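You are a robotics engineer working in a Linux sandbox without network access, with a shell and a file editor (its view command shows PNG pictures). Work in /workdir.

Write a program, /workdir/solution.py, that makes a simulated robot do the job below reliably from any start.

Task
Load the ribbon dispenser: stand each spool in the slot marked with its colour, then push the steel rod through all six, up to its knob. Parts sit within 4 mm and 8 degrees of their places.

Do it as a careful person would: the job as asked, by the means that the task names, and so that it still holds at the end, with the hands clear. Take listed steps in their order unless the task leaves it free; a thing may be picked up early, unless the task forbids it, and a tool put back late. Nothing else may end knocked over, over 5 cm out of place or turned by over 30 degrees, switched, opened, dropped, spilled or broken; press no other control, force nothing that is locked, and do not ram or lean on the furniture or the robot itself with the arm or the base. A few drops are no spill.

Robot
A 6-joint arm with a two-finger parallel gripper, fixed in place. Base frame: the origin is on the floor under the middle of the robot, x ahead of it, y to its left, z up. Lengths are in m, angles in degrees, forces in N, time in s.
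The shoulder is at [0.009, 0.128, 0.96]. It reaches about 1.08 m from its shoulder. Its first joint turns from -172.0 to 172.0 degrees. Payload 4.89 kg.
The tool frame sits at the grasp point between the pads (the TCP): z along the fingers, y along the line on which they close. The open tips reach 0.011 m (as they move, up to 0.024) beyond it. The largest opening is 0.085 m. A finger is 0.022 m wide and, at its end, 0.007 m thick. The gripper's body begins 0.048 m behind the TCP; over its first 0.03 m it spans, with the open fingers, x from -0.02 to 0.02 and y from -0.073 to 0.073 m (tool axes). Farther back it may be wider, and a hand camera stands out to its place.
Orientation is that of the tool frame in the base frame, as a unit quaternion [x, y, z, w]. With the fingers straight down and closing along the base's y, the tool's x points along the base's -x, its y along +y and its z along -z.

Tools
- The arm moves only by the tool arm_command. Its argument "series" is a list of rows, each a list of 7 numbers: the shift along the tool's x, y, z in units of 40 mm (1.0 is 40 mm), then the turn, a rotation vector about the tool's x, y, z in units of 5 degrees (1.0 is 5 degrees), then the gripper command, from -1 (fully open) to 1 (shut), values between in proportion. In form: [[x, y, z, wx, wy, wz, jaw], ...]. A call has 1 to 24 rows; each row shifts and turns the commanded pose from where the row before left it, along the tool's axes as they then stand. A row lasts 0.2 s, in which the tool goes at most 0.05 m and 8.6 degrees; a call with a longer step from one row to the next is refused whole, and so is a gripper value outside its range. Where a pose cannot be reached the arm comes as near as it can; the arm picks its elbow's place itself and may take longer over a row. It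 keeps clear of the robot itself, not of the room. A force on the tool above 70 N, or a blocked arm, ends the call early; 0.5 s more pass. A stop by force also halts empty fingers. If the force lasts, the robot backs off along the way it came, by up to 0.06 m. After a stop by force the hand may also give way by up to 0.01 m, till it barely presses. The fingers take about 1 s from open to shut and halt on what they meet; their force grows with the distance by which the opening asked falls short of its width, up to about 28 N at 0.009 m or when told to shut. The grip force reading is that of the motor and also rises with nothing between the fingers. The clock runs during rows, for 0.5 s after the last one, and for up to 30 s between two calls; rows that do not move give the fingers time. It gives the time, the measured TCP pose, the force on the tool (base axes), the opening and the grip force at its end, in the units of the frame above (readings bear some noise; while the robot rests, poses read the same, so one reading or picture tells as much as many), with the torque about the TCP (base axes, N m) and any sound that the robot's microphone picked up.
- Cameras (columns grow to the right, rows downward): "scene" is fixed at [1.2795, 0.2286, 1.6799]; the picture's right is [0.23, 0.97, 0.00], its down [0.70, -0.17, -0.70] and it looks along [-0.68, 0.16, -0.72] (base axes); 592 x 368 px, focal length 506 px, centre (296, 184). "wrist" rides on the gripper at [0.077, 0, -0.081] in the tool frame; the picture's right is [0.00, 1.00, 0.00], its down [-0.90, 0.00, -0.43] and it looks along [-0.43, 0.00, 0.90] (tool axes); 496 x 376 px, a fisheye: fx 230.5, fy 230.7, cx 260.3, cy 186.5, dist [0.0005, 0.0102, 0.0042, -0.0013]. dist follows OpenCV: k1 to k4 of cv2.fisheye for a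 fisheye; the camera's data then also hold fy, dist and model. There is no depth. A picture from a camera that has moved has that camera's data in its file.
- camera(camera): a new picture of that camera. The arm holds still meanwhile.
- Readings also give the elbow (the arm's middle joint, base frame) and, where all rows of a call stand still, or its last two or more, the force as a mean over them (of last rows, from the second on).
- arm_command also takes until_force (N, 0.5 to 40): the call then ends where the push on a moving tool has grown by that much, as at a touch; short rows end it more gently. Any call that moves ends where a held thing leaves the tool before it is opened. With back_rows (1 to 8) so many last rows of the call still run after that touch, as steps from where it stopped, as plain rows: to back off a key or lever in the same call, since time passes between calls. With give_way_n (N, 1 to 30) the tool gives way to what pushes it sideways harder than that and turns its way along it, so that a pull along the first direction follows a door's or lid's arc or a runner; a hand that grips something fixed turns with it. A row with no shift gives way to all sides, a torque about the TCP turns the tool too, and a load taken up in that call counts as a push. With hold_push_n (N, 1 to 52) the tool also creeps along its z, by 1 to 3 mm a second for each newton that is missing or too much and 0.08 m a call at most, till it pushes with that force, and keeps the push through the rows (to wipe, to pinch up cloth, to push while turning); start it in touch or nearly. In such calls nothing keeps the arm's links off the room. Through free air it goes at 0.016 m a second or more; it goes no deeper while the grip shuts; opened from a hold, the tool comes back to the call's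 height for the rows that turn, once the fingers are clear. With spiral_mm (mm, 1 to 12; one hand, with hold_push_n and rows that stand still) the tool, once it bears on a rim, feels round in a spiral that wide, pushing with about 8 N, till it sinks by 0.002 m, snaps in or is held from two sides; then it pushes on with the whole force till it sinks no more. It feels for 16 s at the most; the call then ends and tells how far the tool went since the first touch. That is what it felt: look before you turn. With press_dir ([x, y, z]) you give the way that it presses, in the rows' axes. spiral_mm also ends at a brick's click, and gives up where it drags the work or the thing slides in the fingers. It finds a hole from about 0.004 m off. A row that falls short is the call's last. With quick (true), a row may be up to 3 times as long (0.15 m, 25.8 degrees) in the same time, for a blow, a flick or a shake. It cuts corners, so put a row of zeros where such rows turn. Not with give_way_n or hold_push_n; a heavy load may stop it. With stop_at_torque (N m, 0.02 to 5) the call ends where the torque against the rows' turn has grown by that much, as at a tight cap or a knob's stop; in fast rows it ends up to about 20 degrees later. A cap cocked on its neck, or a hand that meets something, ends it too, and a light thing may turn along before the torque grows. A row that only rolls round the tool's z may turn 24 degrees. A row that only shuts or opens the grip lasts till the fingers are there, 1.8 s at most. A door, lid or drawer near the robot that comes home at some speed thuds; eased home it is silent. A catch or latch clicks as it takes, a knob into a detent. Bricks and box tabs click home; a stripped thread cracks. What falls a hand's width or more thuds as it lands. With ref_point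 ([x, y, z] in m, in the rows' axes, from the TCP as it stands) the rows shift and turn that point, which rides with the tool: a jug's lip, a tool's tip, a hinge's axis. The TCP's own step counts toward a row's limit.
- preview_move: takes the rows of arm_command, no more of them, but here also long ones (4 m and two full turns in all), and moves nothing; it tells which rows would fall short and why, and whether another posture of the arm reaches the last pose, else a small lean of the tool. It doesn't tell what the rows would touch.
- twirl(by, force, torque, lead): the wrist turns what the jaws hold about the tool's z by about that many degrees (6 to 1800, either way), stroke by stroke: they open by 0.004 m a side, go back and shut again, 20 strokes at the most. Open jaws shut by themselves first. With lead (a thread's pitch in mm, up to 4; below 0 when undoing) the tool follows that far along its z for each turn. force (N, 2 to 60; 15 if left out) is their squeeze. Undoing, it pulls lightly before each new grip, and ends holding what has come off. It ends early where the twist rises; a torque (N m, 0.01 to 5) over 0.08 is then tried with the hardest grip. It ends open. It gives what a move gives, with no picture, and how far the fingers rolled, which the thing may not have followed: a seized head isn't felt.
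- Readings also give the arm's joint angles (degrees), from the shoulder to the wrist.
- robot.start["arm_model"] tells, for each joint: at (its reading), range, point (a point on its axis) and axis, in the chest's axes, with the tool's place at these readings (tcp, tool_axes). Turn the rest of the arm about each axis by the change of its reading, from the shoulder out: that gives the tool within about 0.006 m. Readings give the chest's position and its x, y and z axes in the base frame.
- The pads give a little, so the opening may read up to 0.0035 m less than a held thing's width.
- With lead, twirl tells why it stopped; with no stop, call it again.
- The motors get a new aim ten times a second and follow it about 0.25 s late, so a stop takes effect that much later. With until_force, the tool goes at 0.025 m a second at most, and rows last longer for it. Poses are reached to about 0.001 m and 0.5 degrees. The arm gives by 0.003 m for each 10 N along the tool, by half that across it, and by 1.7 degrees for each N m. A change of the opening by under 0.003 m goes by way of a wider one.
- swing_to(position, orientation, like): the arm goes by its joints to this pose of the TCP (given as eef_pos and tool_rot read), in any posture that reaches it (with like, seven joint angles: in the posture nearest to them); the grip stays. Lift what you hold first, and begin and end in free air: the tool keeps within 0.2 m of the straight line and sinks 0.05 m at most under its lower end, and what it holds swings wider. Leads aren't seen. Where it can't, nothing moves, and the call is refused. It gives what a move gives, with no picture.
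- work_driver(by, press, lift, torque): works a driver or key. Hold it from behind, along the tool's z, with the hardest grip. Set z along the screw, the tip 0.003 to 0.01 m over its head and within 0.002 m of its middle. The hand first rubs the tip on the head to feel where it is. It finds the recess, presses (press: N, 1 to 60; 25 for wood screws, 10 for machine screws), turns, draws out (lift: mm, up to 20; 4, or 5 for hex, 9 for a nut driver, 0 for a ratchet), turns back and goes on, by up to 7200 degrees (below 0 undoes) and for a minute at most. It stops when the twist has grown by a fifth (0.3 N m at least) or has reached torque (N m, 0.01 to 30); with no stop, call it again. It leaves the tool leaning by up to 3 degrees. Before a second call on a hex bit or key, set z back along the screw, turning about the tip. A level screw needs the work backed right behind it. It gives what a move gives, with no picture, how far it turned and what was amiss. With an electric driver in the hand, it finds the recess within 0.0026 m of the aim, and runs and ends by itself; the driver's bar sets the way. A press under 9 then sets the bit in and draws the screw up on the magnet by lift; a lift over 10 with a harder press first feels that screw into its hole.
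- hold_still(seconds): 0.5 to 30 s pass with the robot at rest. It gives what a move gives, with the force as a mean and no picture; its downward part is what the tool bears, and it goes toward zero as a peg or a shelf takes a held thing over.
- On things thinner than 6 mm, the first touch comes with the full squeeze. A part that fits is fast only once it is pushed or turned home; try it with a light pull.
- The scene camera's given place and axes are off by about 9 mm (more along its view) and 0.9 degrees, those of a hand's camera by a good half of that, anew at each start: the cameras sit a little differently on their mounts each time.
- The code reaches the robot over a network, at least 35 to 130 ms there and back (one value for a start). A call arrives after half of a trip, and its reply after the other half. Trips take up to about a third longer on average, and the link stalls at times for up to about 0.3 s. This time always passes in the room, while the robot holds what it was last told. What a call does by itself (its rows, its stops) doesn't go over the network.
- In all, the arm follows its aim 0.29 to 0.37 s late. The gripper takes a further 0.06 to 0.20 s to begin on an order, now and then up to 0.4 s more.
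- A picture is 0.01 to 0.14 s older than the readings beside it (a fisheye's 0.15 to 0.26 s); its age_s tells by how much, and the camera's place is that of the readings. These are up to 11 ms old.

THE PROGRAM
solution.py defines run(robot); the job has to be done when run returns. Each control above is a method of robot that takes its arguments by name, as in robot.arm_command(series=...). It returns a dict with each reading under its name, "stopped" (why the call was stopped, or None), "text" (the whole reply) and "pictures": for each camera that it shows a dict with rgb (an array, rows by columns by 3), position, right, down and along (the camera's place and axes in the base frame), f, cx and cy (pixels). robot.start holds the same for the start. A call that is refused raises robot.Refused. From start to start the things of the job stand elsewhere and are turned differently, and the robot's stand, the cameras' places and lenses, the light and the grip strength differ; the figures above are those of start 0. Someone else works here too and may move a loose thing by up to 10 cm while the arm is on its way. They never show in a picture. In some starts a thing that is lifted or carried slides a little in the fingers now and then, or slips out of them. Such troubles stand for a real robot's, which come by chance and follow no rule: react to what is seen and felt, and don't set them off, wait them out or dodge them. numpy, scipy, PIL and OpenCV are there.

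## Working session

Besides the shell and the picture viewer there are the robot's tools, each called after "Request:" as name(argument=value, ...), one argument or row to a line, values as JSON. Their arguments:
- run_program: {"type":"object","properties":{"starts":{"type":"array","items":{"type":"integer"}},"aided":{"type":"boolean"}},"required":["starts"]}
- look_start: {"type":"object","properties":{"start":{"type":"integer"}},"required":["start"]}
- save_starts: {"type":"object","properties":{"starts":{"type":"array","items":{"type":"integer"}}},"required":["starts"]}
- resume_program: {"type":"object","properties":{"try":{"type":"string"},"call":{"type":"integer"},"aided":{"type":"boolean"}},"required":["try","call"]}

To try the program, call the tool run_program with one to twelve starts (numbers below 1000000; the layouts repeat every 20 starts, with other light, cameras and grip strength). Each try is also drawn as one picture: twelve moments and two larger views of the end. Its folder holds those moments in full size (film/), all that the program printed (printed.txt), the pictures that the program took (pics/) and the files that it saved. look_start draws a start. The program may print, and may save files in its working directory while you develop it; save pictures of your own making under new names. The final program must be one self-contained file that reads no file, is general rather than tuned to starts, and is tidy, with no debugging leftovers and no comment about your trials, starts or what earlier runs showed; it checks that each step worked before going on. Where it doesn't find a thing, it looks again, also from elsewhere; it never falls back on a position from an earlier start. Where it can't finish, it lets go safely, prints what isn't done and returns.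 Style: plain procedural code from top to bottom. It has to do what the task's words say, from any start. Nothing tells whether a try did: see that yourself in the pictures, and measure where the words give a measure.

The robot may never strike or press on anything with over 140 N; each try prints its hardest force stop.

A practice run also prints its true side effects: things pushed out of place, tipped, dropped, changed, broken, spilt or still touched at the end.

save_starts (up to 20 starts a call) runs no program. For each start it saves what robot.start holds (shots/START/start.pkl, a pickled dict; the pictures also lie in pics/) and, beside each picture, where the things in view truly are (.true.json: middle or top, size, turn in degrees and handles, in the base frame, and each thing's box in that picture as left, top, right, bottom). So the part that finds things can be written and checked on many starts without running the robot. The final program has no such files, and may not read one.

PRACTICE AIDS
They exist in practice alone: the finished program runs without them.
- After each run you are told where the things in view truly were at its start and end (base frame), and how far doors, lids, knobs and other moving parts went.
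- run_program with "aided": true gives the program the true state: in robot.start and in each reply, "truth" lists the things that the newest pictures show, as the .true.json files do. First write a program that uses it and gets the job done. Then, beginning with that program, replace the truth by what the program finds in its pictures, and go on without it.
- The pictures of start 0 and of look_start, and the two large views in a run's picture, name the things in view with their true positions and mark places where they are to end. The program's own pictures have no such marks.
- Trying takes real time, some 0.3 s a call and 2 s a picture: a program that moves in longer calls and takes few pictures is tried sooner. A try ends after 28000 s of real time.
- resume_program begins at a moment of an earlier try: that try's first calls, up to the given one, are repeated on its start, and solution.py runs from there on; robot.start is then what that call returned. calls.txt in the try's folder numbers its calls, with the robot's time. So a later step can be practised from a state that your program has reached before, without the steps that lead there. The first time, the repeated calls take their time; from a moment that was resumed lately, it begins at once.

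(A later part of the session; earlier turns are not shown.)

View /tmp/sheet.png

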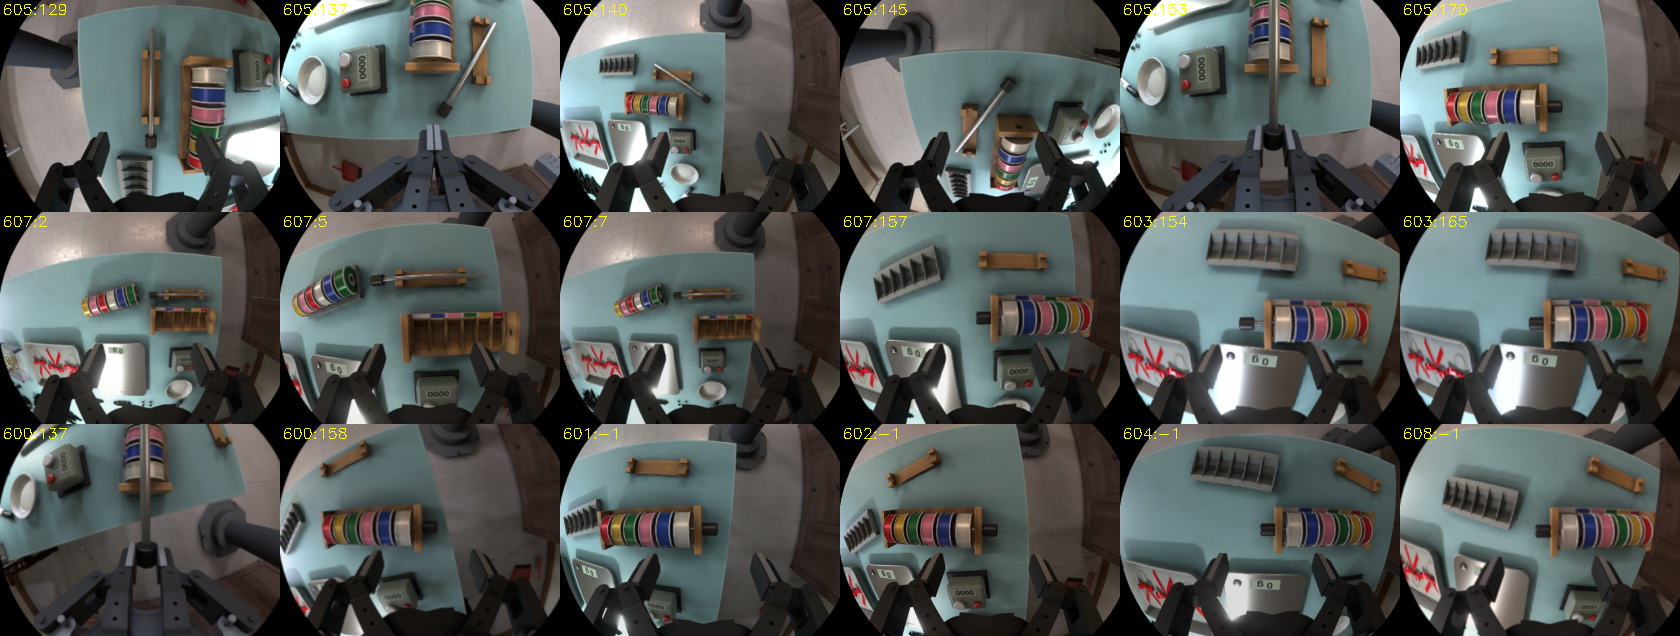

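Request:
run_program(
  starts=[610,611,612,613,614,615,616,617,618,619],
)

```text
start 610: the program ran to its end; ended at 323 s after 127 calls; force stops 0; side effects: none; picture: runs/054_start610/film.png
truly, at the start (base frame, m): ribbon dispenser middle [0.219, 0.538, 0.733], turned 35.0 degrees; red spool middle [0.487, 0.534, 0.736], turned -116.0 degrees; gold spool middle [0.534, 0.511, 0.736], turned -116.0 degrees; green spool middle [0.417, 0.568, 0.736], turned -116.0 degrees; pink spool middle [0.511, 0.522, 0.736], turned -116.0 degrees; blue spool middle [0.441, 0.557, 0.736], turned -116.0 degrees; white spool middle [0.464, 0.545, 0.736], turned -116.0 degrees; steel rod middle [0.243, 0.395, 0.725], turned -91.0 degrees
truly, at the end (base frame, m): ribbon dispenser middle [0.218, 0.537, 0.733], turned 35.0 degrees; red spool middle [0.165, 0.501, 0.746], turned -55.0 degrees; gold spool middle [0.185, 0.515, 0.746], turned -55.0 degrees; green spool middle [0.206, 0.53, 0.746], turned -55.0 degrees; pink spool middle [0.227, 0.545, 0.746], turned -55.0 degrees; blue spool middle [0.249, 0.559, 0.746], turned -55.0 degrees; white spool middle [0.271, 0.576, 0.746], turned -55.0 degrees; steel rod middle [0.229, 0.545, 0.745], turned -7.0 degrees; tally counter count key middle [0.244, 0.692, 0.755], slid to -0.0 (shut 0.0, open 0.005); tally counter clear key middle [0.21, 0.692, 0.755], slid to -0.0 (shut 0.0, open 0.005); tally counter middle [0.23, 0.68, 0.728], turned 180.0 degrees; kitchen scale middle [0.435, 0.73, 0.714], turned 0.0 degrees; kitchen scale tare button middle [0.49, 0.644, 0.724], slid to -0.0 (shut 0.0, open 0.002); spool holder middle [0.476, 0.539, 0.714], turned -26.0 degrees; small dish middle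 [0.23, 0.81, 0.718], turned 180.0 degrees; rod rest middle [0.242, 0.394, 0.716], turned -1.0 degrees
truly, parts that move: kitchen scale tare button slides from 0 (shut) to 2 (open) mm: -0 at the start, -0 to -0 on the way, -0 at the end; tally counter count key slides from 0 (shut) to 5 (open) mm: -0 at the start, -0 to -0 on the way, -0 at the end; tally counter clear key slides from 0 (shut) to 5 (open) mm: -0 at the start, -0 to -0 on the way, -0 at the end
Done: six spools stand in their slots and the rod is in up to its knob.

start 611: the program ran to its end; ended at 316 s after 125 calls; force stops 0; side effects: none; picture: runs/054_start611/film.png
truly, at the start (base frame, m): ribbon dispenser middle [0.319, 0.72, 0.733], turned 7.0 degrees; red spool middle [0.589, 0.604, 0.736], turned -115.0 degrees; gold spool middle [0.636, 0.582, 0.736], turned -115.0 degrees; green spool middle [0.518, 0.636, 0.736], turned -115.0 degrees; pink spool middle [0.612, 0.593, 0.736], turned -115.0 degrees; blue spool middle [0.541, 0.625, 0.736], turned -115.0 degrees; white spool middle [0.565, 0.615, 0.736], turned -115.0 degrees; steel rod middle [0.334, 0.617, 0.725], turned -73.0 degrees
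truly, at the end (base frame, m): ribbon dispenser middle [0.319, 0.72, 0.733], turned 7.0 degrees; red spool middle [0.254, 0.712, 0.746], turned -82.0 degrees; gold spool middle [0.281, 0.716, 0.746], turned -83.0 degrees; green spool middle [0.306, 0.719, 0.746], turned -83.0 degrees; pink spool middle [0.332, 0.722, 0.746], turned -83.0 degrees; blue spool middle [0.358, 0.726, 0.746], turned -83.0 degrees; white spool middle [0.383, 0.729, 0.746], turned -83.0 degrees; steel rod middle [0.332, 0.722, 0.745], turned -72.0 degrees; tally counter count key middle [0.344, 0.842, 0.755], slid to -0.0 (shut 0.0, open 0.005); tally counter clear key middle [0.31, 0.842, 0.755], slid to -0.0 (shut 0.0, open 0.005); tally counter middle [0.33, 0.83, 0.728], turned 180.0 degrees; rod rest middle [0.333, 0.616, 0.716], turned 17.0 degrees; kitchen scale tare button middle [0.59, 0.794, 0.724], slid to -0.0 (shut 0.0, open 0.002); kitchen scale middle [0.535, 0.88, 0.714], turned 0.0 degrees; spool holder middle [0.577, 0.609, 0.714], turned -24.0 degrees; small dish middle [0.33, 0.96, 0.718], turned 180.0 degrees
truly, parts that move: tally counter count key slides from 0 (shut) to 5 (open) mm: -0 at the start, -0 to -0 on the way, -0 at the end; tally counter clear key slides from 0 (shut) to 5 (open) mm: -0 at the start, -0 to -0 on the way, -0 at the end; kitchen scale tare button slides from 0 (shut) to 2 (open) mm: -0 at the start, -0 to -0 on the way, -0 at the end
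Done: six spools stand in their slots and the rod is in up to its knob.

start 612: the program ran to its end; ended at 320 s after 125 calls; force stops 0; side effects: none; picture: runs/054_start612/film.png
truly, at the start (base frame, m): ribbon dispenser middle [0.383, 0.547, 0.733], turned -5.0 degrees; red spool middle [0.646, 0.49, 0.736], turned -90.0 degrees; gold spool middle [0.698, 0.49, 0.736], turned -90.0 degrees; green spool middle [0.568, 0.49, 0.736], turned -90.0 degrees; pink spool middle [0.672, 0.49, 0.736], turned -90.0 degrees; blue spool middle [0.594, 0.49, 0.736], turned -90.0 degrees; white spool middle [0.62, 0.49, 0.736], turned -90.0 degrees; steel rod middle [0.428, 0.456, 0.725], turned -87.0 degrees; rod rest middle [0.427, 0.455, 0.716], turned 3.0 degrees; spool holder middle [0.633, 0.489, 0.714], turned 0.0 degrees
truly, at the end (base frame, m): ribbon dispenser middle [0.381, 0.548, 0.733], turned -5.0 degrees; red spool middle [0.316, 0.553, 0.746], turned -94.0 degrees; gold spool middle [0.342, 0.552, 0.746], turned -94.0 degrees; green spool middle [0.367, 0.55, 0.746], turned -95.0 degrees; pink spool middle [0.393, 0.548, 0.746], turned -95.0 degrees; blue spool middle [0.419, 0.545, 0.746], turned -95.0 degrees; white spool middle [0.446, 0.543, 0.746], turned -95.0 degrees; steel rod middle [0.394, 0.547, 0.745], turned -92.0 degrees; rod rest middle [0.427, 0.455, 0.716], turned 2.0 degrees; tally counter count key middle [0.394, 0.742, 0.755], slid to -0.0 (shut 0.0, open 0.005); spool holder middle [0.632, 0.49, 0.714], turned 0.0 degrees; tally counter clear key middle [0.36, 0.742, 0.755], slid to -0.0 (shut 0.0, open 0.005); tally counter middle [0.38, 0.73, 0.728], turned 180.0 degrees; kitchen scale tare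 button middle [0.64, 0.694, 0.724], slid to -0.0 (shut 0.0, open 0.002); kitchen scale middle [0.585, 0.78, 0.714], turned 0.0 degrees; small dish middle [0.38, 0.86, 0.718], turned 180.0 degrees
truly, parts that move: tally counter count key slides from 0 (shut) to 5 (open) mm: -0 at the start, -0 to -0 on the way, -0 at the end; tally counter clear key slides from 0 (shut) to 5 (open) mm: -0 at the start, -0 to -0 on the way, -0 at the end; kitchen scale tare button slides from 0 (shut) to 2 (open) mm: -0 at the start, -0 to -0 on the way, -0 at the end
Done: six spools stand in their slots and the rod is in up to its knob.

start 613: the program ran to its end; ended at 547 s after 185 calls; force stops 0; side effects: none; picture: runs/054_start613/film.png
truly, at the start (base frame, m): ribbon dispenser middle [0.402, 0.482, 0.733], turned 28.0 degrees; red spool middle [0.689, 0.449, 0.736], turned -91.0 degrees; gold spool middle [0.741, 0.448, 0.736], turned -91.0 degrees; green spool middle [0.611, 0.45, 0.736], turned -91.0 degrees; pink spool middle [0.715, 0.449, 0.736], turned -91.0 degrees; blue spool middle [0.637, 0.449, 0.736], turned -91.0 degrees; white spool middle [0.663, 0.449, 0.736], turned -91.0 degrees; steel rod middle [0.384, 0.359, 0.725], turned -98.0 degrees
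truly, at the end (base frame, m): ribbon dispenser middle [0.401, 0.481, 0.733], turned 28.0 degrees; red spool middle [0.344, 0.451, 0.746], turned -62.0 degrees; gold spool middle [0.367, 0.464, 0.746], turned -62.0 degrees; green spool middle [0.39, 0.476, 0.746], turned -62.0 degrees; pink spool middle [0.413, 0.489, 0.746], turned -62.0 degrees; blue spool middle [0.436, 0.5, 0.746], turned 118.0 degrees; white spool middle [0.458, 0.513, 0.746], turned -62.0 degrees; steel rod middle [0.413, 0.488, 0.745], turned -59.0 degrees; tally counter count key middle [0.394, 0.642, 0.755], slid to -0.0 (shut 0.0, open 0.005); tally counter clear key middle [0.36, 0.642, 0.755], slid to -0.0 (shut 0.0, open 0.005); tally counter middle [0.38, 0.63, 0.728], turned 180.0 degrees; kitchen scale tare button middle [0.64, 0.594, 0.724], slid to -0.0 (shut 0.0, open 0.002); kitchen scale middle [0.585, 0.68, 0.714], turned 0.0 degrees; rod rest middle [0.383, 0.358, 0.716], turned -8.0 degrees; spool holder middle [0.671, 0.457, 0.714], turned -3.0 degrees; small dish middle [0.38, 0.76, 0.718], turned 180.0 degrees
truly, parts that move: kitchen scale tare button slides from 0 (shut) to 2 (open) mm: -0 at the start, -0 to -0 on the way, -0 at the end; tally counter count key slides from 0 (shut) to 5 (open) mm: -0 at the start, -0 to -0 on the way, -0 at the end; tally counter clear key slides from 0 (shut) to 5 (open) mm: -0 at the start, -0 to -0 on the way, -0 at the end
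Done: six spools stand in their slots and the rod is in up to its knob.

start 614: the program ran to its end; ended at 317 s after 125 calls; force stops 0; side effects: none; picture: runs/054_start614/film.png
truly, at the start (base frame, m): ribbon dispenser middle [0.301, 0.452, 0.733], turned -8.0 degrees; red spool middle [0.526, 0.431, 0.736], turned -119.0 degrees; gold spool middle [0.572, 0.406, 0.736], turned -119.0 degrees; green spool middle [0.458, 0.468, 0.736], turned -119.0 degrees; pink spool middle [0.549, 0.418, 0.736], turned -119.0 degrees; blue spool middle [0.48, 0.456, 0.736], turned -119.0 degrees; white spool middle [0.503, 0.443, 0.736], turned -119.0 degrees; steel rod middle [0.271, 0.355, 0.725], turned -99.0 degrees; rod rest middle [0.27, 0.354, 0.716], turned -9.0 degrees; spool holder middle [0.514, 0.436, 0.714], turned -29.0 degrees; tally counter count key middle [0.294, 0.642, 0.755], slid to -0.0 (shut 0.0, open 0.005); tally counter clear key middle [0.26, 0.642, 0.755], slid to -0.0 (shut 0.0, open 0.005); tally counter middle [0.28, 0.63, 0.728], turned 180.0 degrees; kitchen scale tare button middle [0.54, 0.594, 0.724], slid to -0.0 (shut 0.0, open 0.002)
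truly, at the end (base frame, m): ribbon dispenser middle [0.3, 0.452, 0.733], turned -8.0 degrees; red spool middle [0.236, 0.461, 0.746], turned -97.0 degrees; gold spool middle [0.262, 0.458, 0.746], turned -98.0 degrees; green spool middle [0.288, 0.454, 0.746], turned -98.0 degrees; pink spool middle [0.313, 0.45, 0.746], turned -98.0 degrees; blue spool middle [0.339, 0.447, 0.746], turned -98.0 degrees; white spool middle [0.365, 0.443, 0.746], turned -98.0 degrees; steel rod middle [0.313, 0.45, 0.745], turned -92.0 degrees; spool holder middle [0.515, 0.437, 0.714], turned -29.0 degrees; rod rest middle [0.27, 0.354, 0.716], turned -9.0 degrees; tally counter count key middle [0.294, 0.642, 0.755], slid to -0.0 (shut 0.0, open 0.005); kitchen scale tare button middle [0.54, 0.594, 0.724], slid to -0.0 (shut 0.0, open 0.002); tally counter clear key middle [0.26, 0.642, 0.755], slid to -0.0 (shut 0.0, open 0.005); tally counter middle [0.28, 0.63, 0.728], turned 180.0 degrees; kitchen scale middle [0.485, 0.68, 0.714], turned 0.0 degrees; small dish middle [0.28, 0.76, 0.718], turned 180.0 degrees
truly, parts that move: tally counter count key slides from 0 (shut) to 5 (open) mm: -0 at the start, -0 to -0 on the way, -0 at the end; tally counter clear key slides from 0 (shut) to 5 (open) mm: -0 at the start, -0 to -0 on the way, -0 at the end; kitchen scale tare button slides from 0 (shut) to 2 (open) mm: -0 at the start, -0 to -0 on the way, -0 at the end
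Done: six spools stand in their slots and the rod is in up to its knob.

start 615: the program ran to its end; ended at 324 s after 125 calls; force stops 0; side effects: none; picture: runs/054_start615/film.png
truly, at the start (base frame, m): ribbon dispenser middle [0.337, 0.536, 0.733], turned 7.0 degrees; red spool middle [0.574, 0.426, 0.736], turned -90.0 degrees; gold spool middle [0.626, 0.425, 0.736], turned -90.0 degrees; green spool middle [0.496, 0.426, 0.736], turned -90.0 degrees; pink spool middle [0.6, 0.426, 0.736], turned -90.0 degrees; blue spool middle [0.522, 0.426, 0.736], turned -90.0 degrees; white spool middle [0.548, 0.426, 0.736], turned -90.0 degrees; steel rod middle [0.324, 0.396, 0.725], turned -87.0 degrees; rod rest middle [0.323, 0.395, 0.716], turned 3.0 degrees; tally counter clear key middle [0.31, 0.692, 0.755], slid to -0.0 (shut 0.0, open 0.005); tally counter count key middle [0.344, 0.692, 0.755], slid to -0.0 (shut 0.0, open 0.005); tally counter middle [0.33, 0.68, 0.728], turned 180.0 degrees
truly, at the end (base frame, m): ribbon dispenser middle [0.336, 0.536, 0.733], turned 7.0 degrees; red spool middle [0.271, 0.529, 0.746], turned -83.0 degrees; gold spool middle [0.296, 0.532, 0.746], turned -84.0 degrees; green spool middle [0.323, 0.535, 0.746], turned -84.0 degrees; pink spool middle [0.348, 0.538, 0.746], turned -83.0 degrees; blue spool middle [0.375, 0.541, 0.746], turned -84.0 degrees; white spool middle [0.4, 0.544, 0.746], turned -83.0 degrees; steel rod middle [0.349, 0.538, 0.745], turned -81.0 degrees; tally counter count key middle [0.344, 0.692, 0.755], slid to -0.0 (shut 0.0, open 0.005); tally counter clear key middle [0.31, 0.692, 0.755], slid to -0.0 (shut 0.0, open 0.005); tally counter middle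 [0.33, 0.68, 0.728], turned 180.0 degrees; kitchen scale tare button middle [0.59, 0.644, 0.724], slid to -0.0 (shut 0.0, open 0.002); spool holder middle [0.561, 0.426, 0.714], turned -1.0 degrees; kitchen scale middle [0.535, 0.73, 0.714], turned 0.0 degrees; rod rest middle [0.323, 0.395, 0.716], turned 3.0 degrees; small dish middle [0.33, 0.81, 0.718], turned 180.0 degrees
truly, parts that move: tally counter clear key slides from 0 (shut) to 5 (open) mm: -0 at the start, -0 to -0 on the way, -0 at the end; tally counter count key slides from 0 (shut) to 5 (open) mm: -0 at the start, -0 to -0 on the way, -0 at the end; kitchen scale tare button slides from 0 (shut) to 2 (open) mm: -0 at the start, -0 to -0 on the way, -0 at the end
Done: six spools stand in their slots and the rod is in up to its knob.

start 616: the program ran to its end; ended at 332 s after 125 calls; force stops 0; side effects: none; picture: runs/054_start616/film.png
truly, at the start (base frame, m): ribbon dispenser middle [0.285, 0.637, 0.733], turned -15.0 degrees; red spool middle [0.572, 0.56, 0.736], turned -116.0 degrees; gold spool middle [0.619, 0.537, 0.736], turned -116.0 degrees; green spool middle [0.502, 0.594, 0.736], turned -116.0 degrees; pink spool middle [0.596, 0.549, 0.736], turned -116.0 degrees; blue spool middle [0.525, 0.583, 0.736], turned -116.0 degrees; white spool middle [0.549, 0.572, 0.736], turned -116.0 degrees; steel rod middle [0.346, 0.522, 0.725], turned -103.0 degrees; rod rest middle [0.345, 0.522, 0.716], turned -13.0 degrees; tally counter clear key middle [0.26, 0.792, 0.755], slid to -0.0 (shut 0.0, open 0.005); tally counter count key middle [0.294, 0.792, 0.755], slid to -0.0 (shut 0.0, open 0.005); tally counter middle [0.28, 0.78, 0.728],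 turned 180.0 degrees
truly, at the end (base frame, m): ribbon dispenser middle [0.284, 0.637, 0.733], turned -15.0 degrees; red spool middle [0.222, 0.655, 0.746], turned -105.0 degrees; gold spool middle [0.247, 0.648, 0.746], turned -105.0 degrees; green spool middle [0.272, 0.641, 0.746], turned -105.0 degrees; pink spool middle [0.297, 0.634, 0.746], turned -105.0 degrees; blue spool middle [0.322, 0.628, 0.746], turned -105.0 degrees; white spool middle [0.347, 0.62, 0.746], turned -105.0 degrees; steel rod middle [0.297, 0.634, 0.745], turned 45.0 degrees; rod rest middle [0.345, 0.521, 0.716], turned -13.0 degrees; tally counter count key middle [0.294, 0.792, 0.755], slid to -0.0 (shut 0.0, open 0.005); tally counter clear key middle [0.26, 0.792, 0.755], slid to -0.0 (shut 0.0, open 0.005); tally counter middle [0.28, 0.78, 0.728], turned 180.0 degrees; kitchen scale tare button middle [0.54, 0.744, 0.724], slid to -0.0 (shut 0.0, open 0.002); spool holder middle [0.561, 0.566, 0.714], turned -26.0 degrees; kitchen scale middle [0.485, 0.83, 0.714], turned 0.0 degrees; small dish middle [0.28, 0.91, 0.718], turned 180.0 degrees
truly, parts that move: tally counter clear key slides from 0 (shut) to 5 (open) mm: -0 at the start, -0 to -0 on the way, -0 at the end; tally counter count key slides from 0 (shut) to 5 (open) mm: -0 at the start, -0 to -0 on the way, -0 at the end; kitchen scale tare button slides from 0 (shut) to 2 (open) mm: -0 at the start, -0 to -0 on the way, -0 at the end
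Done: six spools stand in their slots and the rod is in up to its knob.

start 617: the program ran to its end; ended at 315 s after 125 calls; force stops 0; side effects: none; picture: runs/054_start617/film.png
truly, at the start (base frame, m): ribbon dispenser middle [0.318, 0.535, 0.733], turned 9.0 degrees; red spool middle [0.544, 0.51, 0.736], turned -117.0 degrees; gold spool middle [0.59, 0.487, 0.736], turned -117.0 degrees; green spool middle [0.474, 0.545, 0.736], turned -117.0 degrees; pink spool middle [0.567, 0.498, 0.736], turned -117.0 degrees; blue spool middle [0.497, 0.533, 0.736], turned -117.0 degrees; white spool middle [0.52, 0.522, 0.736], turned -117.0 degrees; steel rod middle [0.366, 0.403, 0.725], turned -97.0 degrees; tally counter clear key middle [0.26, 0.692, 0.755], slid to -0.0 (shut 0.0, open 0.005); tally counter count key middle [0.294, 0.692, 0.755], slid to -0.0 (shut 0.0, open 0.005); tally counter middle [0.28, 0.68, 0.728], turned 180.0 degrees; rod rest middle [0.364, 0.402, 0.716], turned -7.0 degrees; small dish middle [0.28, 0.81, 0.718], turned 180.0 degrees
truly, at the end (base frame, m): ribbon dispenser middle [0.317, 0.535, 0.733], turned 9.0 degrees; red spool middle [0.253, 0.525, 0.746], turned -81.0 degrees; gold spool middle [0.278, 0.529, 0.746], turned -81.0 degrees; green spool middle [0.304, 0.534, 0.746], turned -81.0 degrees; pink spool middle [0.329, 0.538, 0.746], turned -81.0 degrees; blue spool middle [0.355, 0.542, 0.746], turned -81.0 degrees; white spool middle [0.381, 0.546, 0.746], turned -81.0 degrees; steel rod middle [0.33, 0.537, 0.745], turned -78.0 degrees; tally counter count key middle [0.294, 0.692, 0.755], slid to -0.0 (shut 0.0, open 0.005); spool holder middle [0.532, 0.516, 0.714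], turned -27.0 degrees; kitchen scale tare button middle [0.54, 0.644, 0.724], slid to -0.0 (shut 0.0, open 0.002); tally counter clear key middle [0.26, 0.692, 0.755], slid to -0.0 (shut 0.0, open 0.005); tally counter middle [0.28, 0.68, 0.728], turned 180.0 degrees; rod rest middle [0.364, 0.402, 0.716], turned -7.0 degrees; kitchen scale middle [0.485, 0.73, 0.714], turned 0.0 degrees; small dish middle [0.28, 0.81, 0.718], turned 180.0 degrees
truly, parts that move: tally counter clear key slides from 0 (shut) to 5 (open) mm: -0 at the start, -0 to -0 on the way, -0 at the end; tally counter count key slides from 0 (shut) to 5 (open) mm: -0 at the start, -0 to -0 on the way, -0 at the end; kitchen scale tare button slides from 0 (shut) to 2 (open) mm: -0 at the start, -0 to -0 on the way, -0 at the end
Done: six spools stand in their slots and the rod is in up to its knob.

start 618: the program ran to its end; ended at 314 s after 125 calls; force stops 0; side effects: none; picture: runs/054_start618/film.png
truly, at the start (base frame, m): ribbon dispenser middle [0.309, 0.488, 0.733], turned 13.0 degrees; red spool middle [0.532, 0.485, 0.736], turned -105.0 degrees; gold spool middle [0.583, 0.471, 0.736], turned -105.0 degrees; green spool middle [0.457, 0.505, 0.736], turned -105.0 degrees; pink spool middle [0.557, 0.478, 0.736], turned -105.0 degrees; blue spool middle [0.482, 0.498, 0.736], turned -105.0 degrees; white spool middle [0.507, 0.491, 0.736], turned -105.0 degrees; steel rod middle [0.379, 0.394, 0.725], turned -92.0 degrees; tally counter clear key middle [0.26, 0.642, 0.755], slid to -0.0 (shut 0.0, open 0.005); tally counter count key middle [0.294, 0.642, 0.755], slid to -0.0 (shut 0.0, open 0.005); tally counter middle [0.28, 0.63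, 0.728], turned 180.0 degrees; rod rest middle [0.378, 0.393, 0.716], turned -2.0 degrees; small dish middle [0.28, 0.76, 0.718], turned 180.0 degrees
truly, at the end (base frame, m): ribbon dispenser middle [0.308, 0.487, 0.733], turned 13.0 degrees; red spool middle [0.244, 0.472, 0.746], turned 103.0 degrees; gold spool middle [0.269, 0.479, 0.746], turned -77.0 degrees; green spool middle [0.295, 0.485, 0.746], turned -77.0 degrees; pink spool middle [0.319, 0.491, 0.746], turned -77.0 degrees; blue spool middle [0.345, 0.497, 0.746], turned -77.0 degrees; white spool middle [0.371, 0.502, 0.746], turned 103.0 degrees; steel rod middle [0.32, 0.49, 0.745], turned 98.0 degrees; tally counter count key middle [0.294, 0.642, 0.755], slid to -0.0 (shut 0.0, open 0.005); tally counter clear key middle [0.26, 0.642, 0.755], slid to -0.0 (shut 0.0, open 0.005); spool holder middle [0.52, 0.49, 0.714], turned -15.0 degrees; tally counter middle [0.28, 0.63, 0.728], turned 180.0 degrees; rod rest middle [0.378, 0.393, 0.716], turned -2.0 degrees; kitchen scale tare button middle [0.54, 0.594, 0.724], slid to -0.0 (shut 0.0, open 0.002); kitchen scale middle [0.485, 0.68, 0.714], turned 0.0 degrees; small dish middle [0.28, 0.76, 0.718], turned 180.0 degrees
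truly, parts that move: tally counter clear key slides from 0 (shut) to 5 (open) mm: -0 at the start, -0 to -0 on the way, -0 at the end; tally counter count key slides from 0 (shut) to 5 (open) mm: -0 at the start, -0 to -0 on the way, -0 at the end; kitchen scale tare button slides from 0 (shut) to 2 (open) mm: -0 at the start, -0 to -0 on the way, -0 at the end
Done: six spools stand in their slots and the rod is in up to its knob.

start 619: the program ran to its end; ended at 311 s after 126 calls; force stops 0; side effects: none; picture: runs/054_start619/film.png
truly, at the start (base frame, m): ribbon dispenser middle [0.397, 0.584, 0.733], turned 179.0 degrees; red spool middle [0.636, 0.571, 0.736], turned -68.0 degrees; gold spool middle [0.684, 0.591, 0.736], turned -68.0 degrees; green spool middle [0.563, 0.542, 0.736], turned -68.0 degrees; pink spool middle [0.66, 0.581, 0.736], turned -68.0 degrees; blue spool middle [0.588, 0.552, 0.736], turned -68.0 degrees; white spool middle [0.612, 0.562, 0.736], turned -68.0 degrees; steel rod middle [0.397, 0.476, 0.725], turned -92.0 degrees; rod rest middle [0.396, 0.475, 0.716], turned -2.0 degrees
truly, at the end (base frame, m): ribbon dispenser middle [0.397, 0.584, 0.733], turned 179.0 degrees; red spool middle [0.462, 0.584, 0.746], turned -91.0 degrees; gold spool middle [0.436, 0.584, 0.746], turned -91.0 degrees; green spool middle [0.41, 0.584, 0.746], turned -90.0 degrees; pink spool middle [0.384, 0.585, 0.746], turned -91.0 degrees; blue spool middle [0.358, 0.585, 0.746], turned -91.0 degrees; white spool middle [0.332, 0.585, 0.746], turned -91.0 degrees; steel rod middle [0.384, 0.584, 0.745], turned 91.0 degrees; tally counter clear key middle [0.31, 0.742, 0.755], slid to -0.0 (shut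 0.0, open 0.005); tally counter count key middle [0.344, 0.742, 0.755], slid to -0.0 (shut 0.0, open 0.005); tally counter middle [0.33, 0.73, 0.728], turned 180.0 degrees; rod rest middle [0.396, 0.475, 0.716], turned -2.0 degrees; small dish middle [0.33, 0.86, 0.718], turned 180.0 degrees; kitchen scale middle [0.535, 0.78, 0.714], turned 0.0 degrees; kitchen scale tare button middle [0.59, 0.694, 0.724], slid to -0.0 (shut 0.0, open 0.002); spool holder middle [0.623, 0.567, 0.714], turned 22.0 degrees
truly, parts that move: kitchen scale tare button slides from 0 (shut) to 2 (open) mm: -0 at the start, -0 to -0 on the way, -0 at the end; tally counter count key slides from 0 (shut) to 5 (open) mm: -0 at the start, -0 to -0 on the way, -0 at the end; tally counter clear key slides from 0 (shut) to 5 (open) mm: -0 at the start, -0 to -0 on the way, -0 at the end
Done: six spools stand in their slots and the rod is in up to its knob.
```

```bash
cd /workdir && cmp solution.py dev/final_v4.py && echo same; ls runs | tail -30; ls runs/054_start613; cat runs/054_start613/printed.txt; cat dev/sheet.py
```

```text
same
050_start522
051_start503
052_start521
052_start524
052_start525
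052_start527
052_start528
052_start532
052_start533
052_start539
053_start600
053_start601
053_start602
053_start603
053_start604
053_start605
053_start606
053_start607
053_start608
053_start609
054_start610
054_start611
054_start612
054_start613
054_start614
054_start615
054_start616
054_start617
054_start618
054_start619
calls.txt
film
film.png
pics
printed.txt
solution.py
Done: six spools stand in their slots and the rod is in up to its knob.
import sys,glob,cv2,numpy as np,os
d,a,b=sys.argv[1],int(sys.argv[2]),int(sys.argv[3]); cols=int(sys.argv[4]) if len(sys.argv)>4 else 5
fs=[f for f in sorted(glob.glob(f'runs/{d}/pics/*_wrist.png')) if a<=int(os.path.basename(f)[:3])<=b]
w=1600//cols;h=w*376//496;ims=[]
for f in fs:
    im=cv2.resize(cv2.imread(f),(w,h),interpolation=cv2.INTER_AREA);cv2.putText(im,os.path.basename(f)[:3],(2,14),0,.5,(0,255,255),1);ims.append(im)
while len(ims)%cols: ims.append(0*ims[0])
cv2.imwrite('/tmp/sheet.png',np.vstack([np.hstack(ims[i:i+cols]) for i in range(0,len(ims),cols)]))
```

```bash
cd /workdir && cut -c1-220 runs/054_start613/calls.txt
```

```text
1 4.6 s arm_command
2 4.7 s camera
3 26.6 s arm_command
4 26.7 s camera
5 30.6 s arm_command
6 30.7 s camera
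7 34.3 s arm_command
8 34.4 s camera
9 37.4 s arm_command
10 37.5 s camera
11 41.9 s arm_command
12 42.0 s camera
13 45.0 s arm_command
14 45.1 s camera
15 47.9 s arm_command
16 48.0 s camera
17 54.7 s arm_command
18 54.8 s camera
19 57.8 s arm_command
20 57.9 s camera
21 61.4 s arm_command
22 66.1 s arm_command
23 68.2 s arm_command
24 71.3 s arm_command
25 74.9 s arm_command
26 75.0 s camera
27 78.7 s arm_command
28 81.7 s arm_command
29 83.4 s arm_command
30 85.7 s arm_command
31 85.8 s camera
32 89.7 s arm_command
33 89.8 s camera
34 93.0 s arm_command
35 97.7 s arm_command
36 99.7 s arm_command
37 102.8 s arm_command
38 105.1 s arm_command
39 109.0 s arm_command
40 109.1 s camera
41 118.0 s arm_command
42 118.1 s camera
43 122.9 s arm_command
44 123.0 s camera
45 134.2 s arm_command
46 139.5 s arm_command
47 141.7 s arm_command
48 144.9 s arm_command
49 150.4 s arm_command
50 151.9 s arm_command
51 152.0 s camera
52 160.0 s arm_command
53 160.2 s camera
54 165.0 s arm_command
55 165.0 s camera
56 178.1 s arm_command
57 183.4 s arm_command
58 185.5 s arm_command
59 188.9 s arm_command
60 192.6 s arm_command
61 197.1 s arm_command
62 201.2 s arm_command
63 206.3 s arm_command
64 208.2 s arm_command
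65 211.5 s arm_command
66 214.8 s arm_command
67 217.4 s arm_command
68 220.1 s arm_command
69 220.2 s camera
70 228.4 s arm_command
71 228.5 s camera
72 233.3 s arm_command
73 233.4 s camera
74 244.9 s arm_command
75 250.2 s arm_command
76 252.4 s arm_command
77 255.7 s arm_command
78 259.2 s arm_command
79 264.7 s arm_command
80 266.8 s arm_command
81 270.9 s arm_command
82 275.6 s arm_command
83 276.9 s arm_command
84 280.0 s arm_command
85 283.4 s arm_command
86 286.1 s arm_command
87 288.8 s arm_command
88 288.9 s camera
89 297.4 s arm_command
90 297.4 s camera
91 302.2 s arm_command
92 302.3 s camera
93 312.9 s arm_command
94 317.9 s arm_command
95 320.0 s arm_command
96 323.1 s arm_command
97 328.6 s arm_command
98 330.0 s arm_command
99 330.1 s camera
100 333.8 s arm_command
101 336.7 s arm_command
102 338.3 s arm_command
103 340.6 s arm_command
104 340.7 s camera
105 345.7 s arm_command
106 345.8 s camera
107 348.6 s arm_command
108 353.4 s arm_command
109 355.5 s arm_command
110 358.6 s arm_command
111 363.6 s arm_command
112 363.6 s camera
113 367.6 s arm_command
114 370.5 s arm_command
115 371.6 s arm_command
116 373.9 s arm_command
117 374.0 s camera
118 378.2 s arm_command
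119 378.3 s camera
120 381.0 s arm_command
121 385.7 s arm_command
122 387.9 s arm_command
123 391.0 s arm_command
124 394.7 s arm_command
125 394.8 s camera
126 398.9 s arm_command
127 401.8 s arm_command
128 403.1 s arm_command
129 405.4 s arm_command
130 405.5 s camera
131 410.0 s arm_command
132 410.1 s camera
133 412.9 s arm_command
134 417.6 s arm_command
135 419.7 s arm_command
136 422.8 s arm_command
137 427.2 s arm_command
138 427.2 s camera
139 431.4 s arm_command
140 434.3 s arm_command
141 435.6 s arm_command
142 437.9 s arm_command
143 438.0 s camera
144 442.2 s arm_command
145 442.3 s camera
146 445.1 s arm_command
147 449.9 s arm_command
148 452.0 s arm_command
149 455.1 s arm_command
150 458.6 s arm_command
151 458.7 s camera
152 462.9 s arm_command
153 465.8 s arm_command
154 467.5 s arm_command
155 469.8 s arm_command
156 469.9 s camera
157 475.3 s arm_command
158 475.4 s camera
159 480.8 s arm_command
160 480.9 s camera
161 485.2 s arm_command
162 485.3 s camera
163 488.1 s arm_command
164 493.1 s arm_command
165 494.6 s arm_command
166 497.7 s arm_command
167 500.8 s arm_command
168 500.9 s camera
169 504.3 s arm_command
170 508.1 s arm_command
171 510.2 s arm_command
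172 512.8 s arm_command
173 515.9 s arm_command
174 519.8 s arm_command
175 521.0 s arm_command
176 522.3 s arm_command
177 527.8 s arm_command
178 532.3 s arm_command
179 534.0 s arm_command
180 536.4 s arm_command
181 538.5 s arm_command
182 542.8 s arm_command
183 542.9 s camera
184 544.8 s arm_command
185 547.1 s arm_command
```

```bash
cd /workdir && ls runs/054_start613/pics | grep png | tr '\n' ' '; python dev/sheet.py 054_start613 0 999 6
```

```text
000_scene.png 000_wrist.png 002_wrist.png 005_wrist.png 007_wrist.png 010_wrist.png 012_wrist.png 015_wrist.png 017_wrist.png 020_wrist.png 023_wrist.png 025_wrist.png 034_wrist.png 040_wrist.png 043_wrist.png 052_wrist.png 055_wrist.png 057_wrist.png 067_wrist.png 070_wrist.png 072_wrist.png 090_wrist.png 093_wrist.png 095_wrist.png 113_wrist.png 116_wrist.png 118_wrist.png 126_wrist.png 132_wrist.png 134_wrist.png 141_wrist.png 146_wrist.png 149_wrist.png 155_wrist.png 161_wrist.png 163_wrist.png 170_wrist.png 175_wrist.png 177_wrist.png 184_wrist.png 190_wrist.png 192_wrist.png 194_wrist.png 196_wrist.png 203_wrist.png 219_wrist.png 
```

View /workdir/runs/054_start613/film.png

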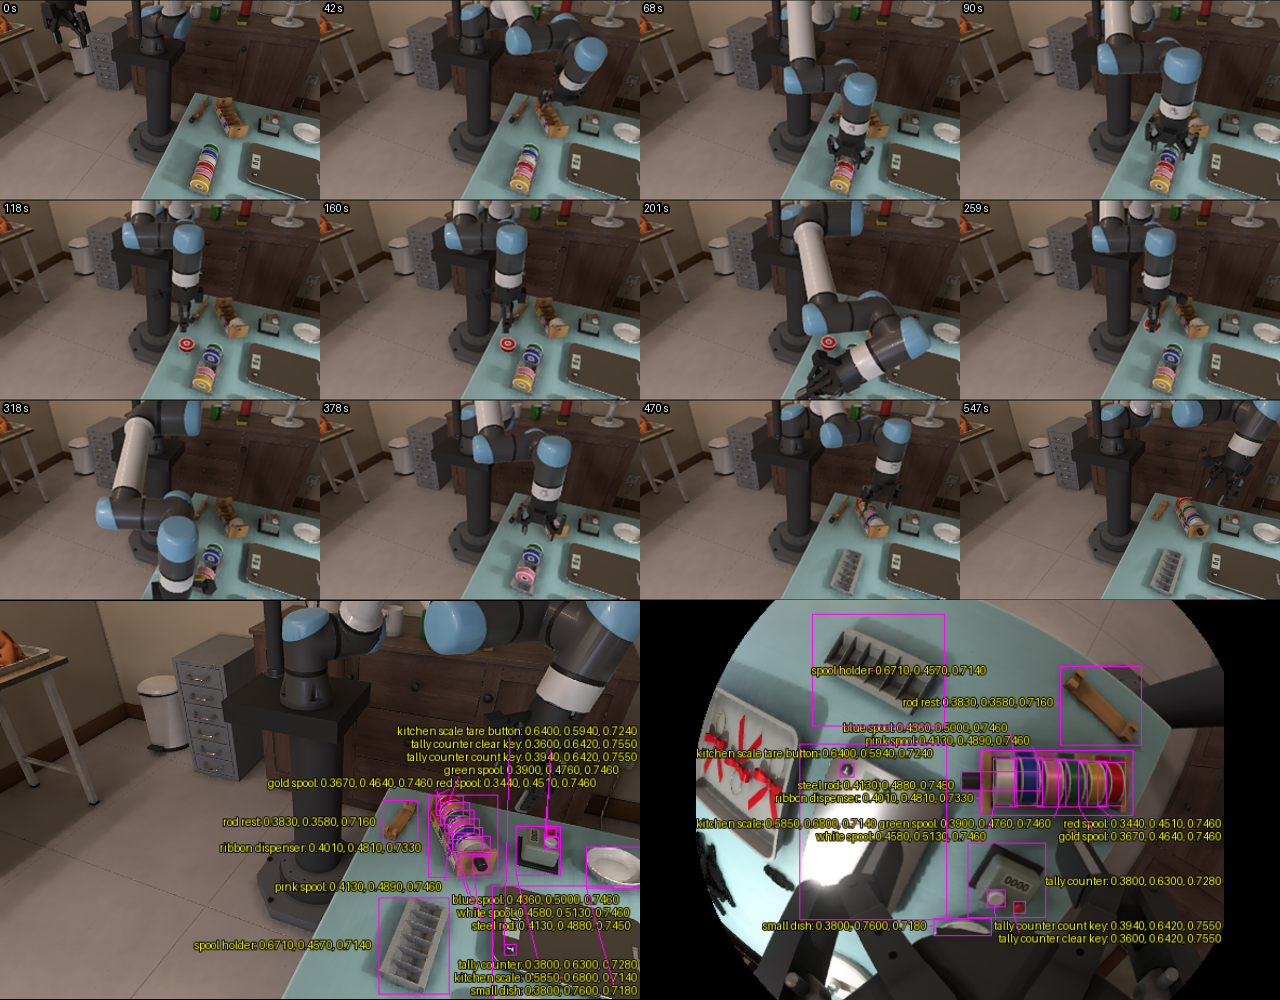

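View /tmp/sheet.png

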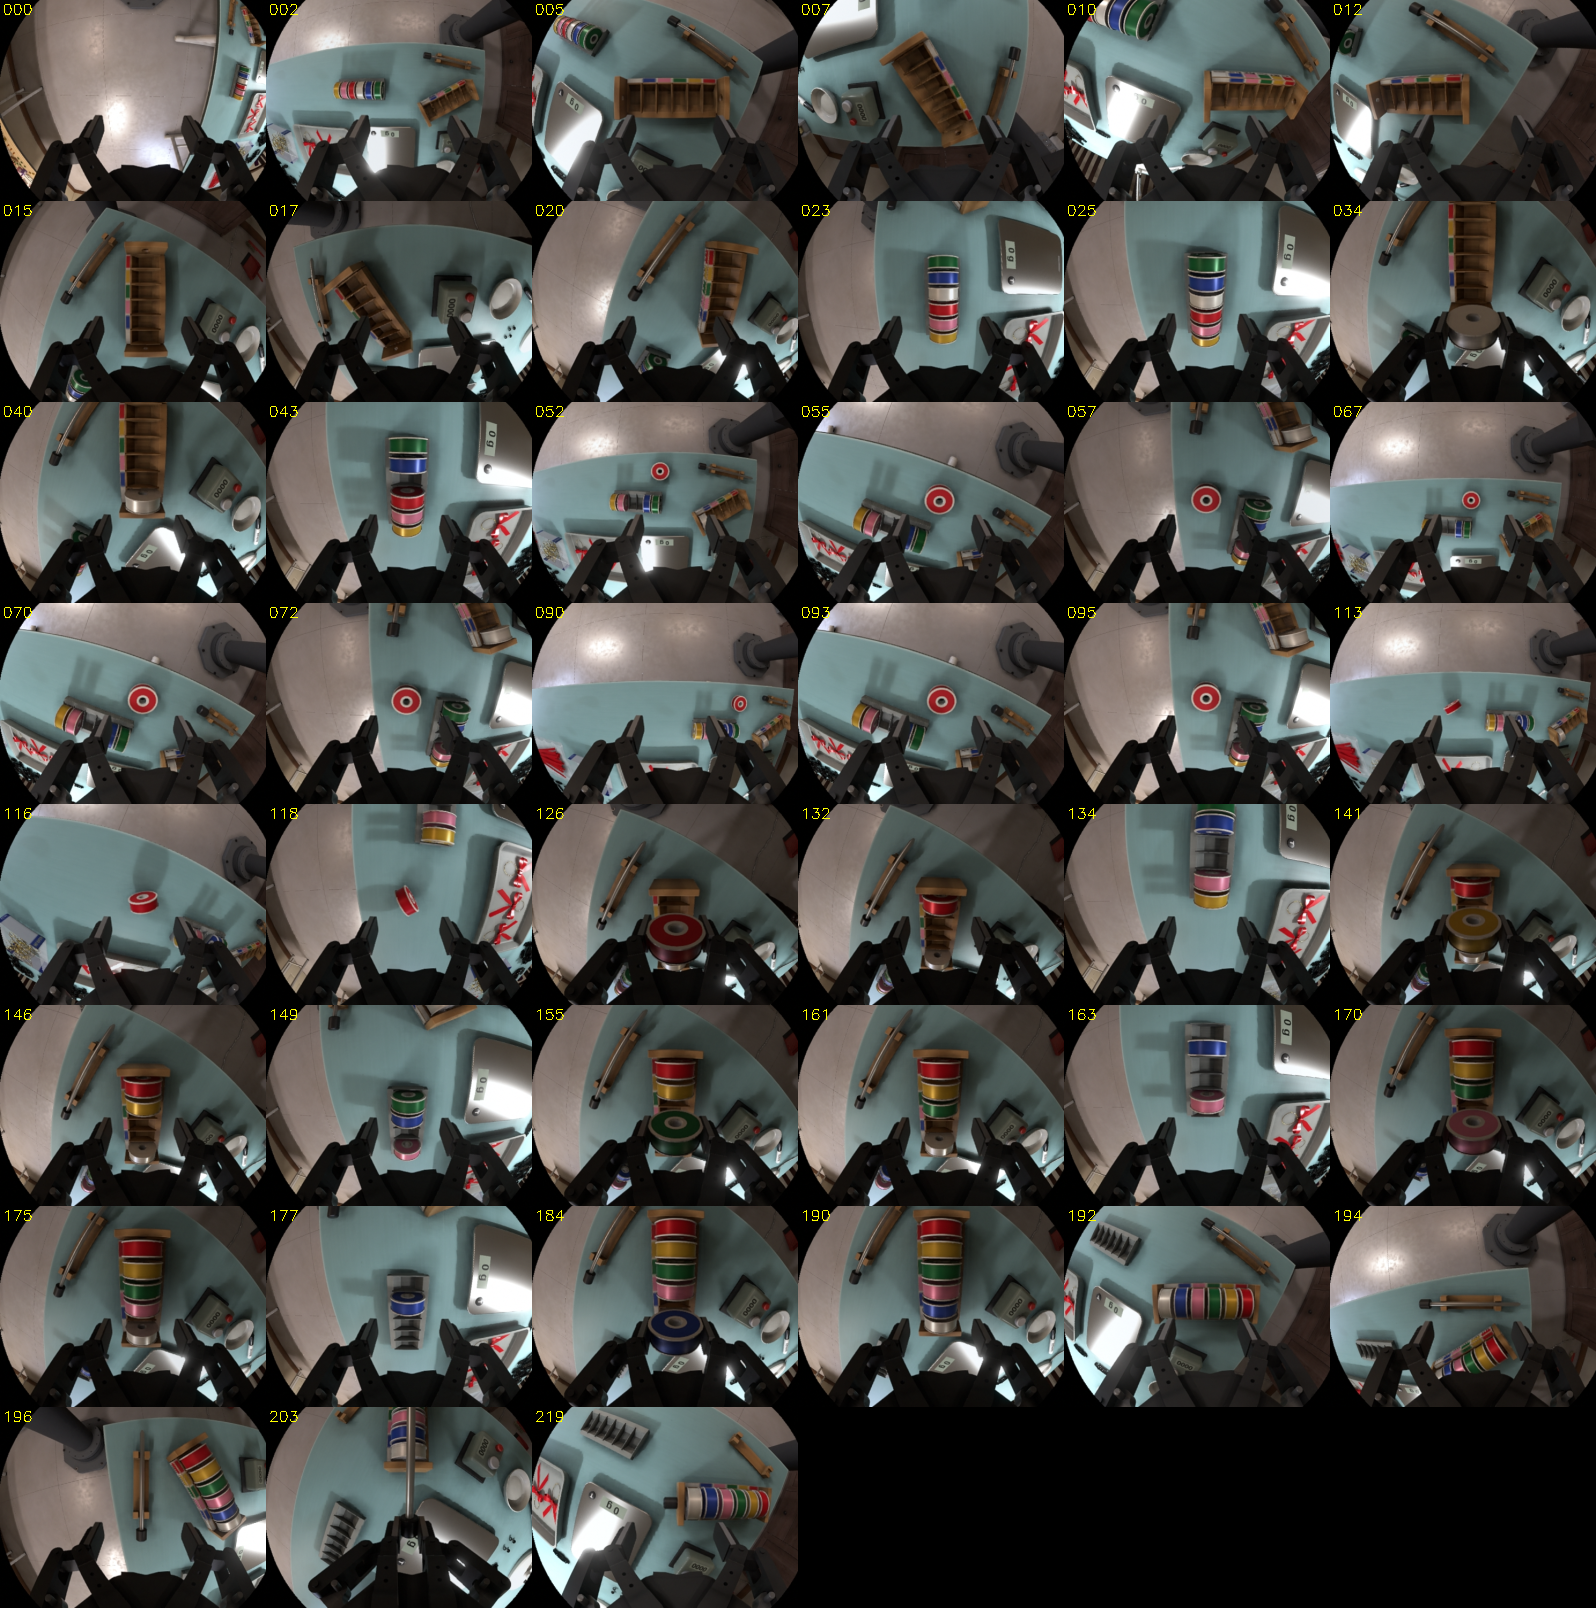

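```bash
cd /workdir && for d in runs/053_start* runs/054_start*; do echo "$d $(tail -1 $d/calls.txt) | $(tail -1 $d/printed.txt) | $(cmp -s $d/solution.py solution.py && echo same)"; done; ls runs/054_start613/film
```

```text
runs/053_start600 129 332.4 s arm_command | Done: six spools stand in their slots and the rod is in up to its knob. | same
runs/053_start601 126 318.5 s arm_command | Done: six spools stand in their slots and the rod is in up to its knob. | same
runs/053_start602 126 326.5 s arm_command | Done: six spools stand in their slots and the rod is in up to its knob. | same
runs/053_start603 135 340.3 s arm_command | Done: six spools stand in their slots and the rod is in up to its knob. | same
runs/053_start604 125 320.9 s arm_command | Done: six spools stand in their slots and the rod is in up to its knob. | same
runs/053_start605 139 365.9 s arm_command | Done: six spools stand in their slots and the rod is in up to its knob. | same
runs/053_start606 125 314.3 s arm_command | Done: six spools stand in their slots and the rod is in up to its knob. | same
runs/053_start607 129 333.2 s arm_command | Done: six spools stand in their slots and the rod is in up to its knob. | same
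runs/053_start608 125 321.2 s arm_command | Done: six spools stand in their slots and the rod is in up to its knob. | same
runs/053_start609 125 326.2 s arm_command | Done: six spools stand in their slots and the rod is in up to its knob. | same
runs/054_start610 127 322.8 s arm_command | Done: six spools stand in their slots and the rod is in up to its knob. | same
runs/054_start611 125 315.6 s arm_command | Done: six spools stand in their slots and the rod is in up to its knob. | same
runs/054_start612 125 320.4 s arm_command | Done: six spools stand in their slots and the rod is in up to its knob. | same
runs/054_start613 185 547.1 s arm_command | Done: six spools stand in their slots and the rod is in up to its knob. | same
runs/054_start614 125 317.3 s arm_command | Done: six spools stand in their slots and the rod is in up to its knob. | same
runs/054_start615 125 324.1 s arm_command | Done: six spools stand in their slots and the rod is in up to its knob. | same
runs/054_start616 125 331.8 s arm_command | Done: six spools stand in their slots and the rod is in up to its knob. | same
runs/054_start617 125 314.6 s arm_command | Done: six spools stand in their slots and the rod is in up to its knob. | same
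runs/054_start618 125 313.8 s arm_command | Done: six spools stand in their slots and the rod is in up to its knob. | same
runs/054_start619 126 311.5 s arm_command | Done: six spools stand in their slots and the rod is in up to its knob. | same
00_0s.png
01_42s.png
02_68s.png
03_90s.png
04_118s.png
05_160s.png
06_201s.png
07_259s.png
08_318s.png
09_378s.png
10_470s.png
11_547s.png
```

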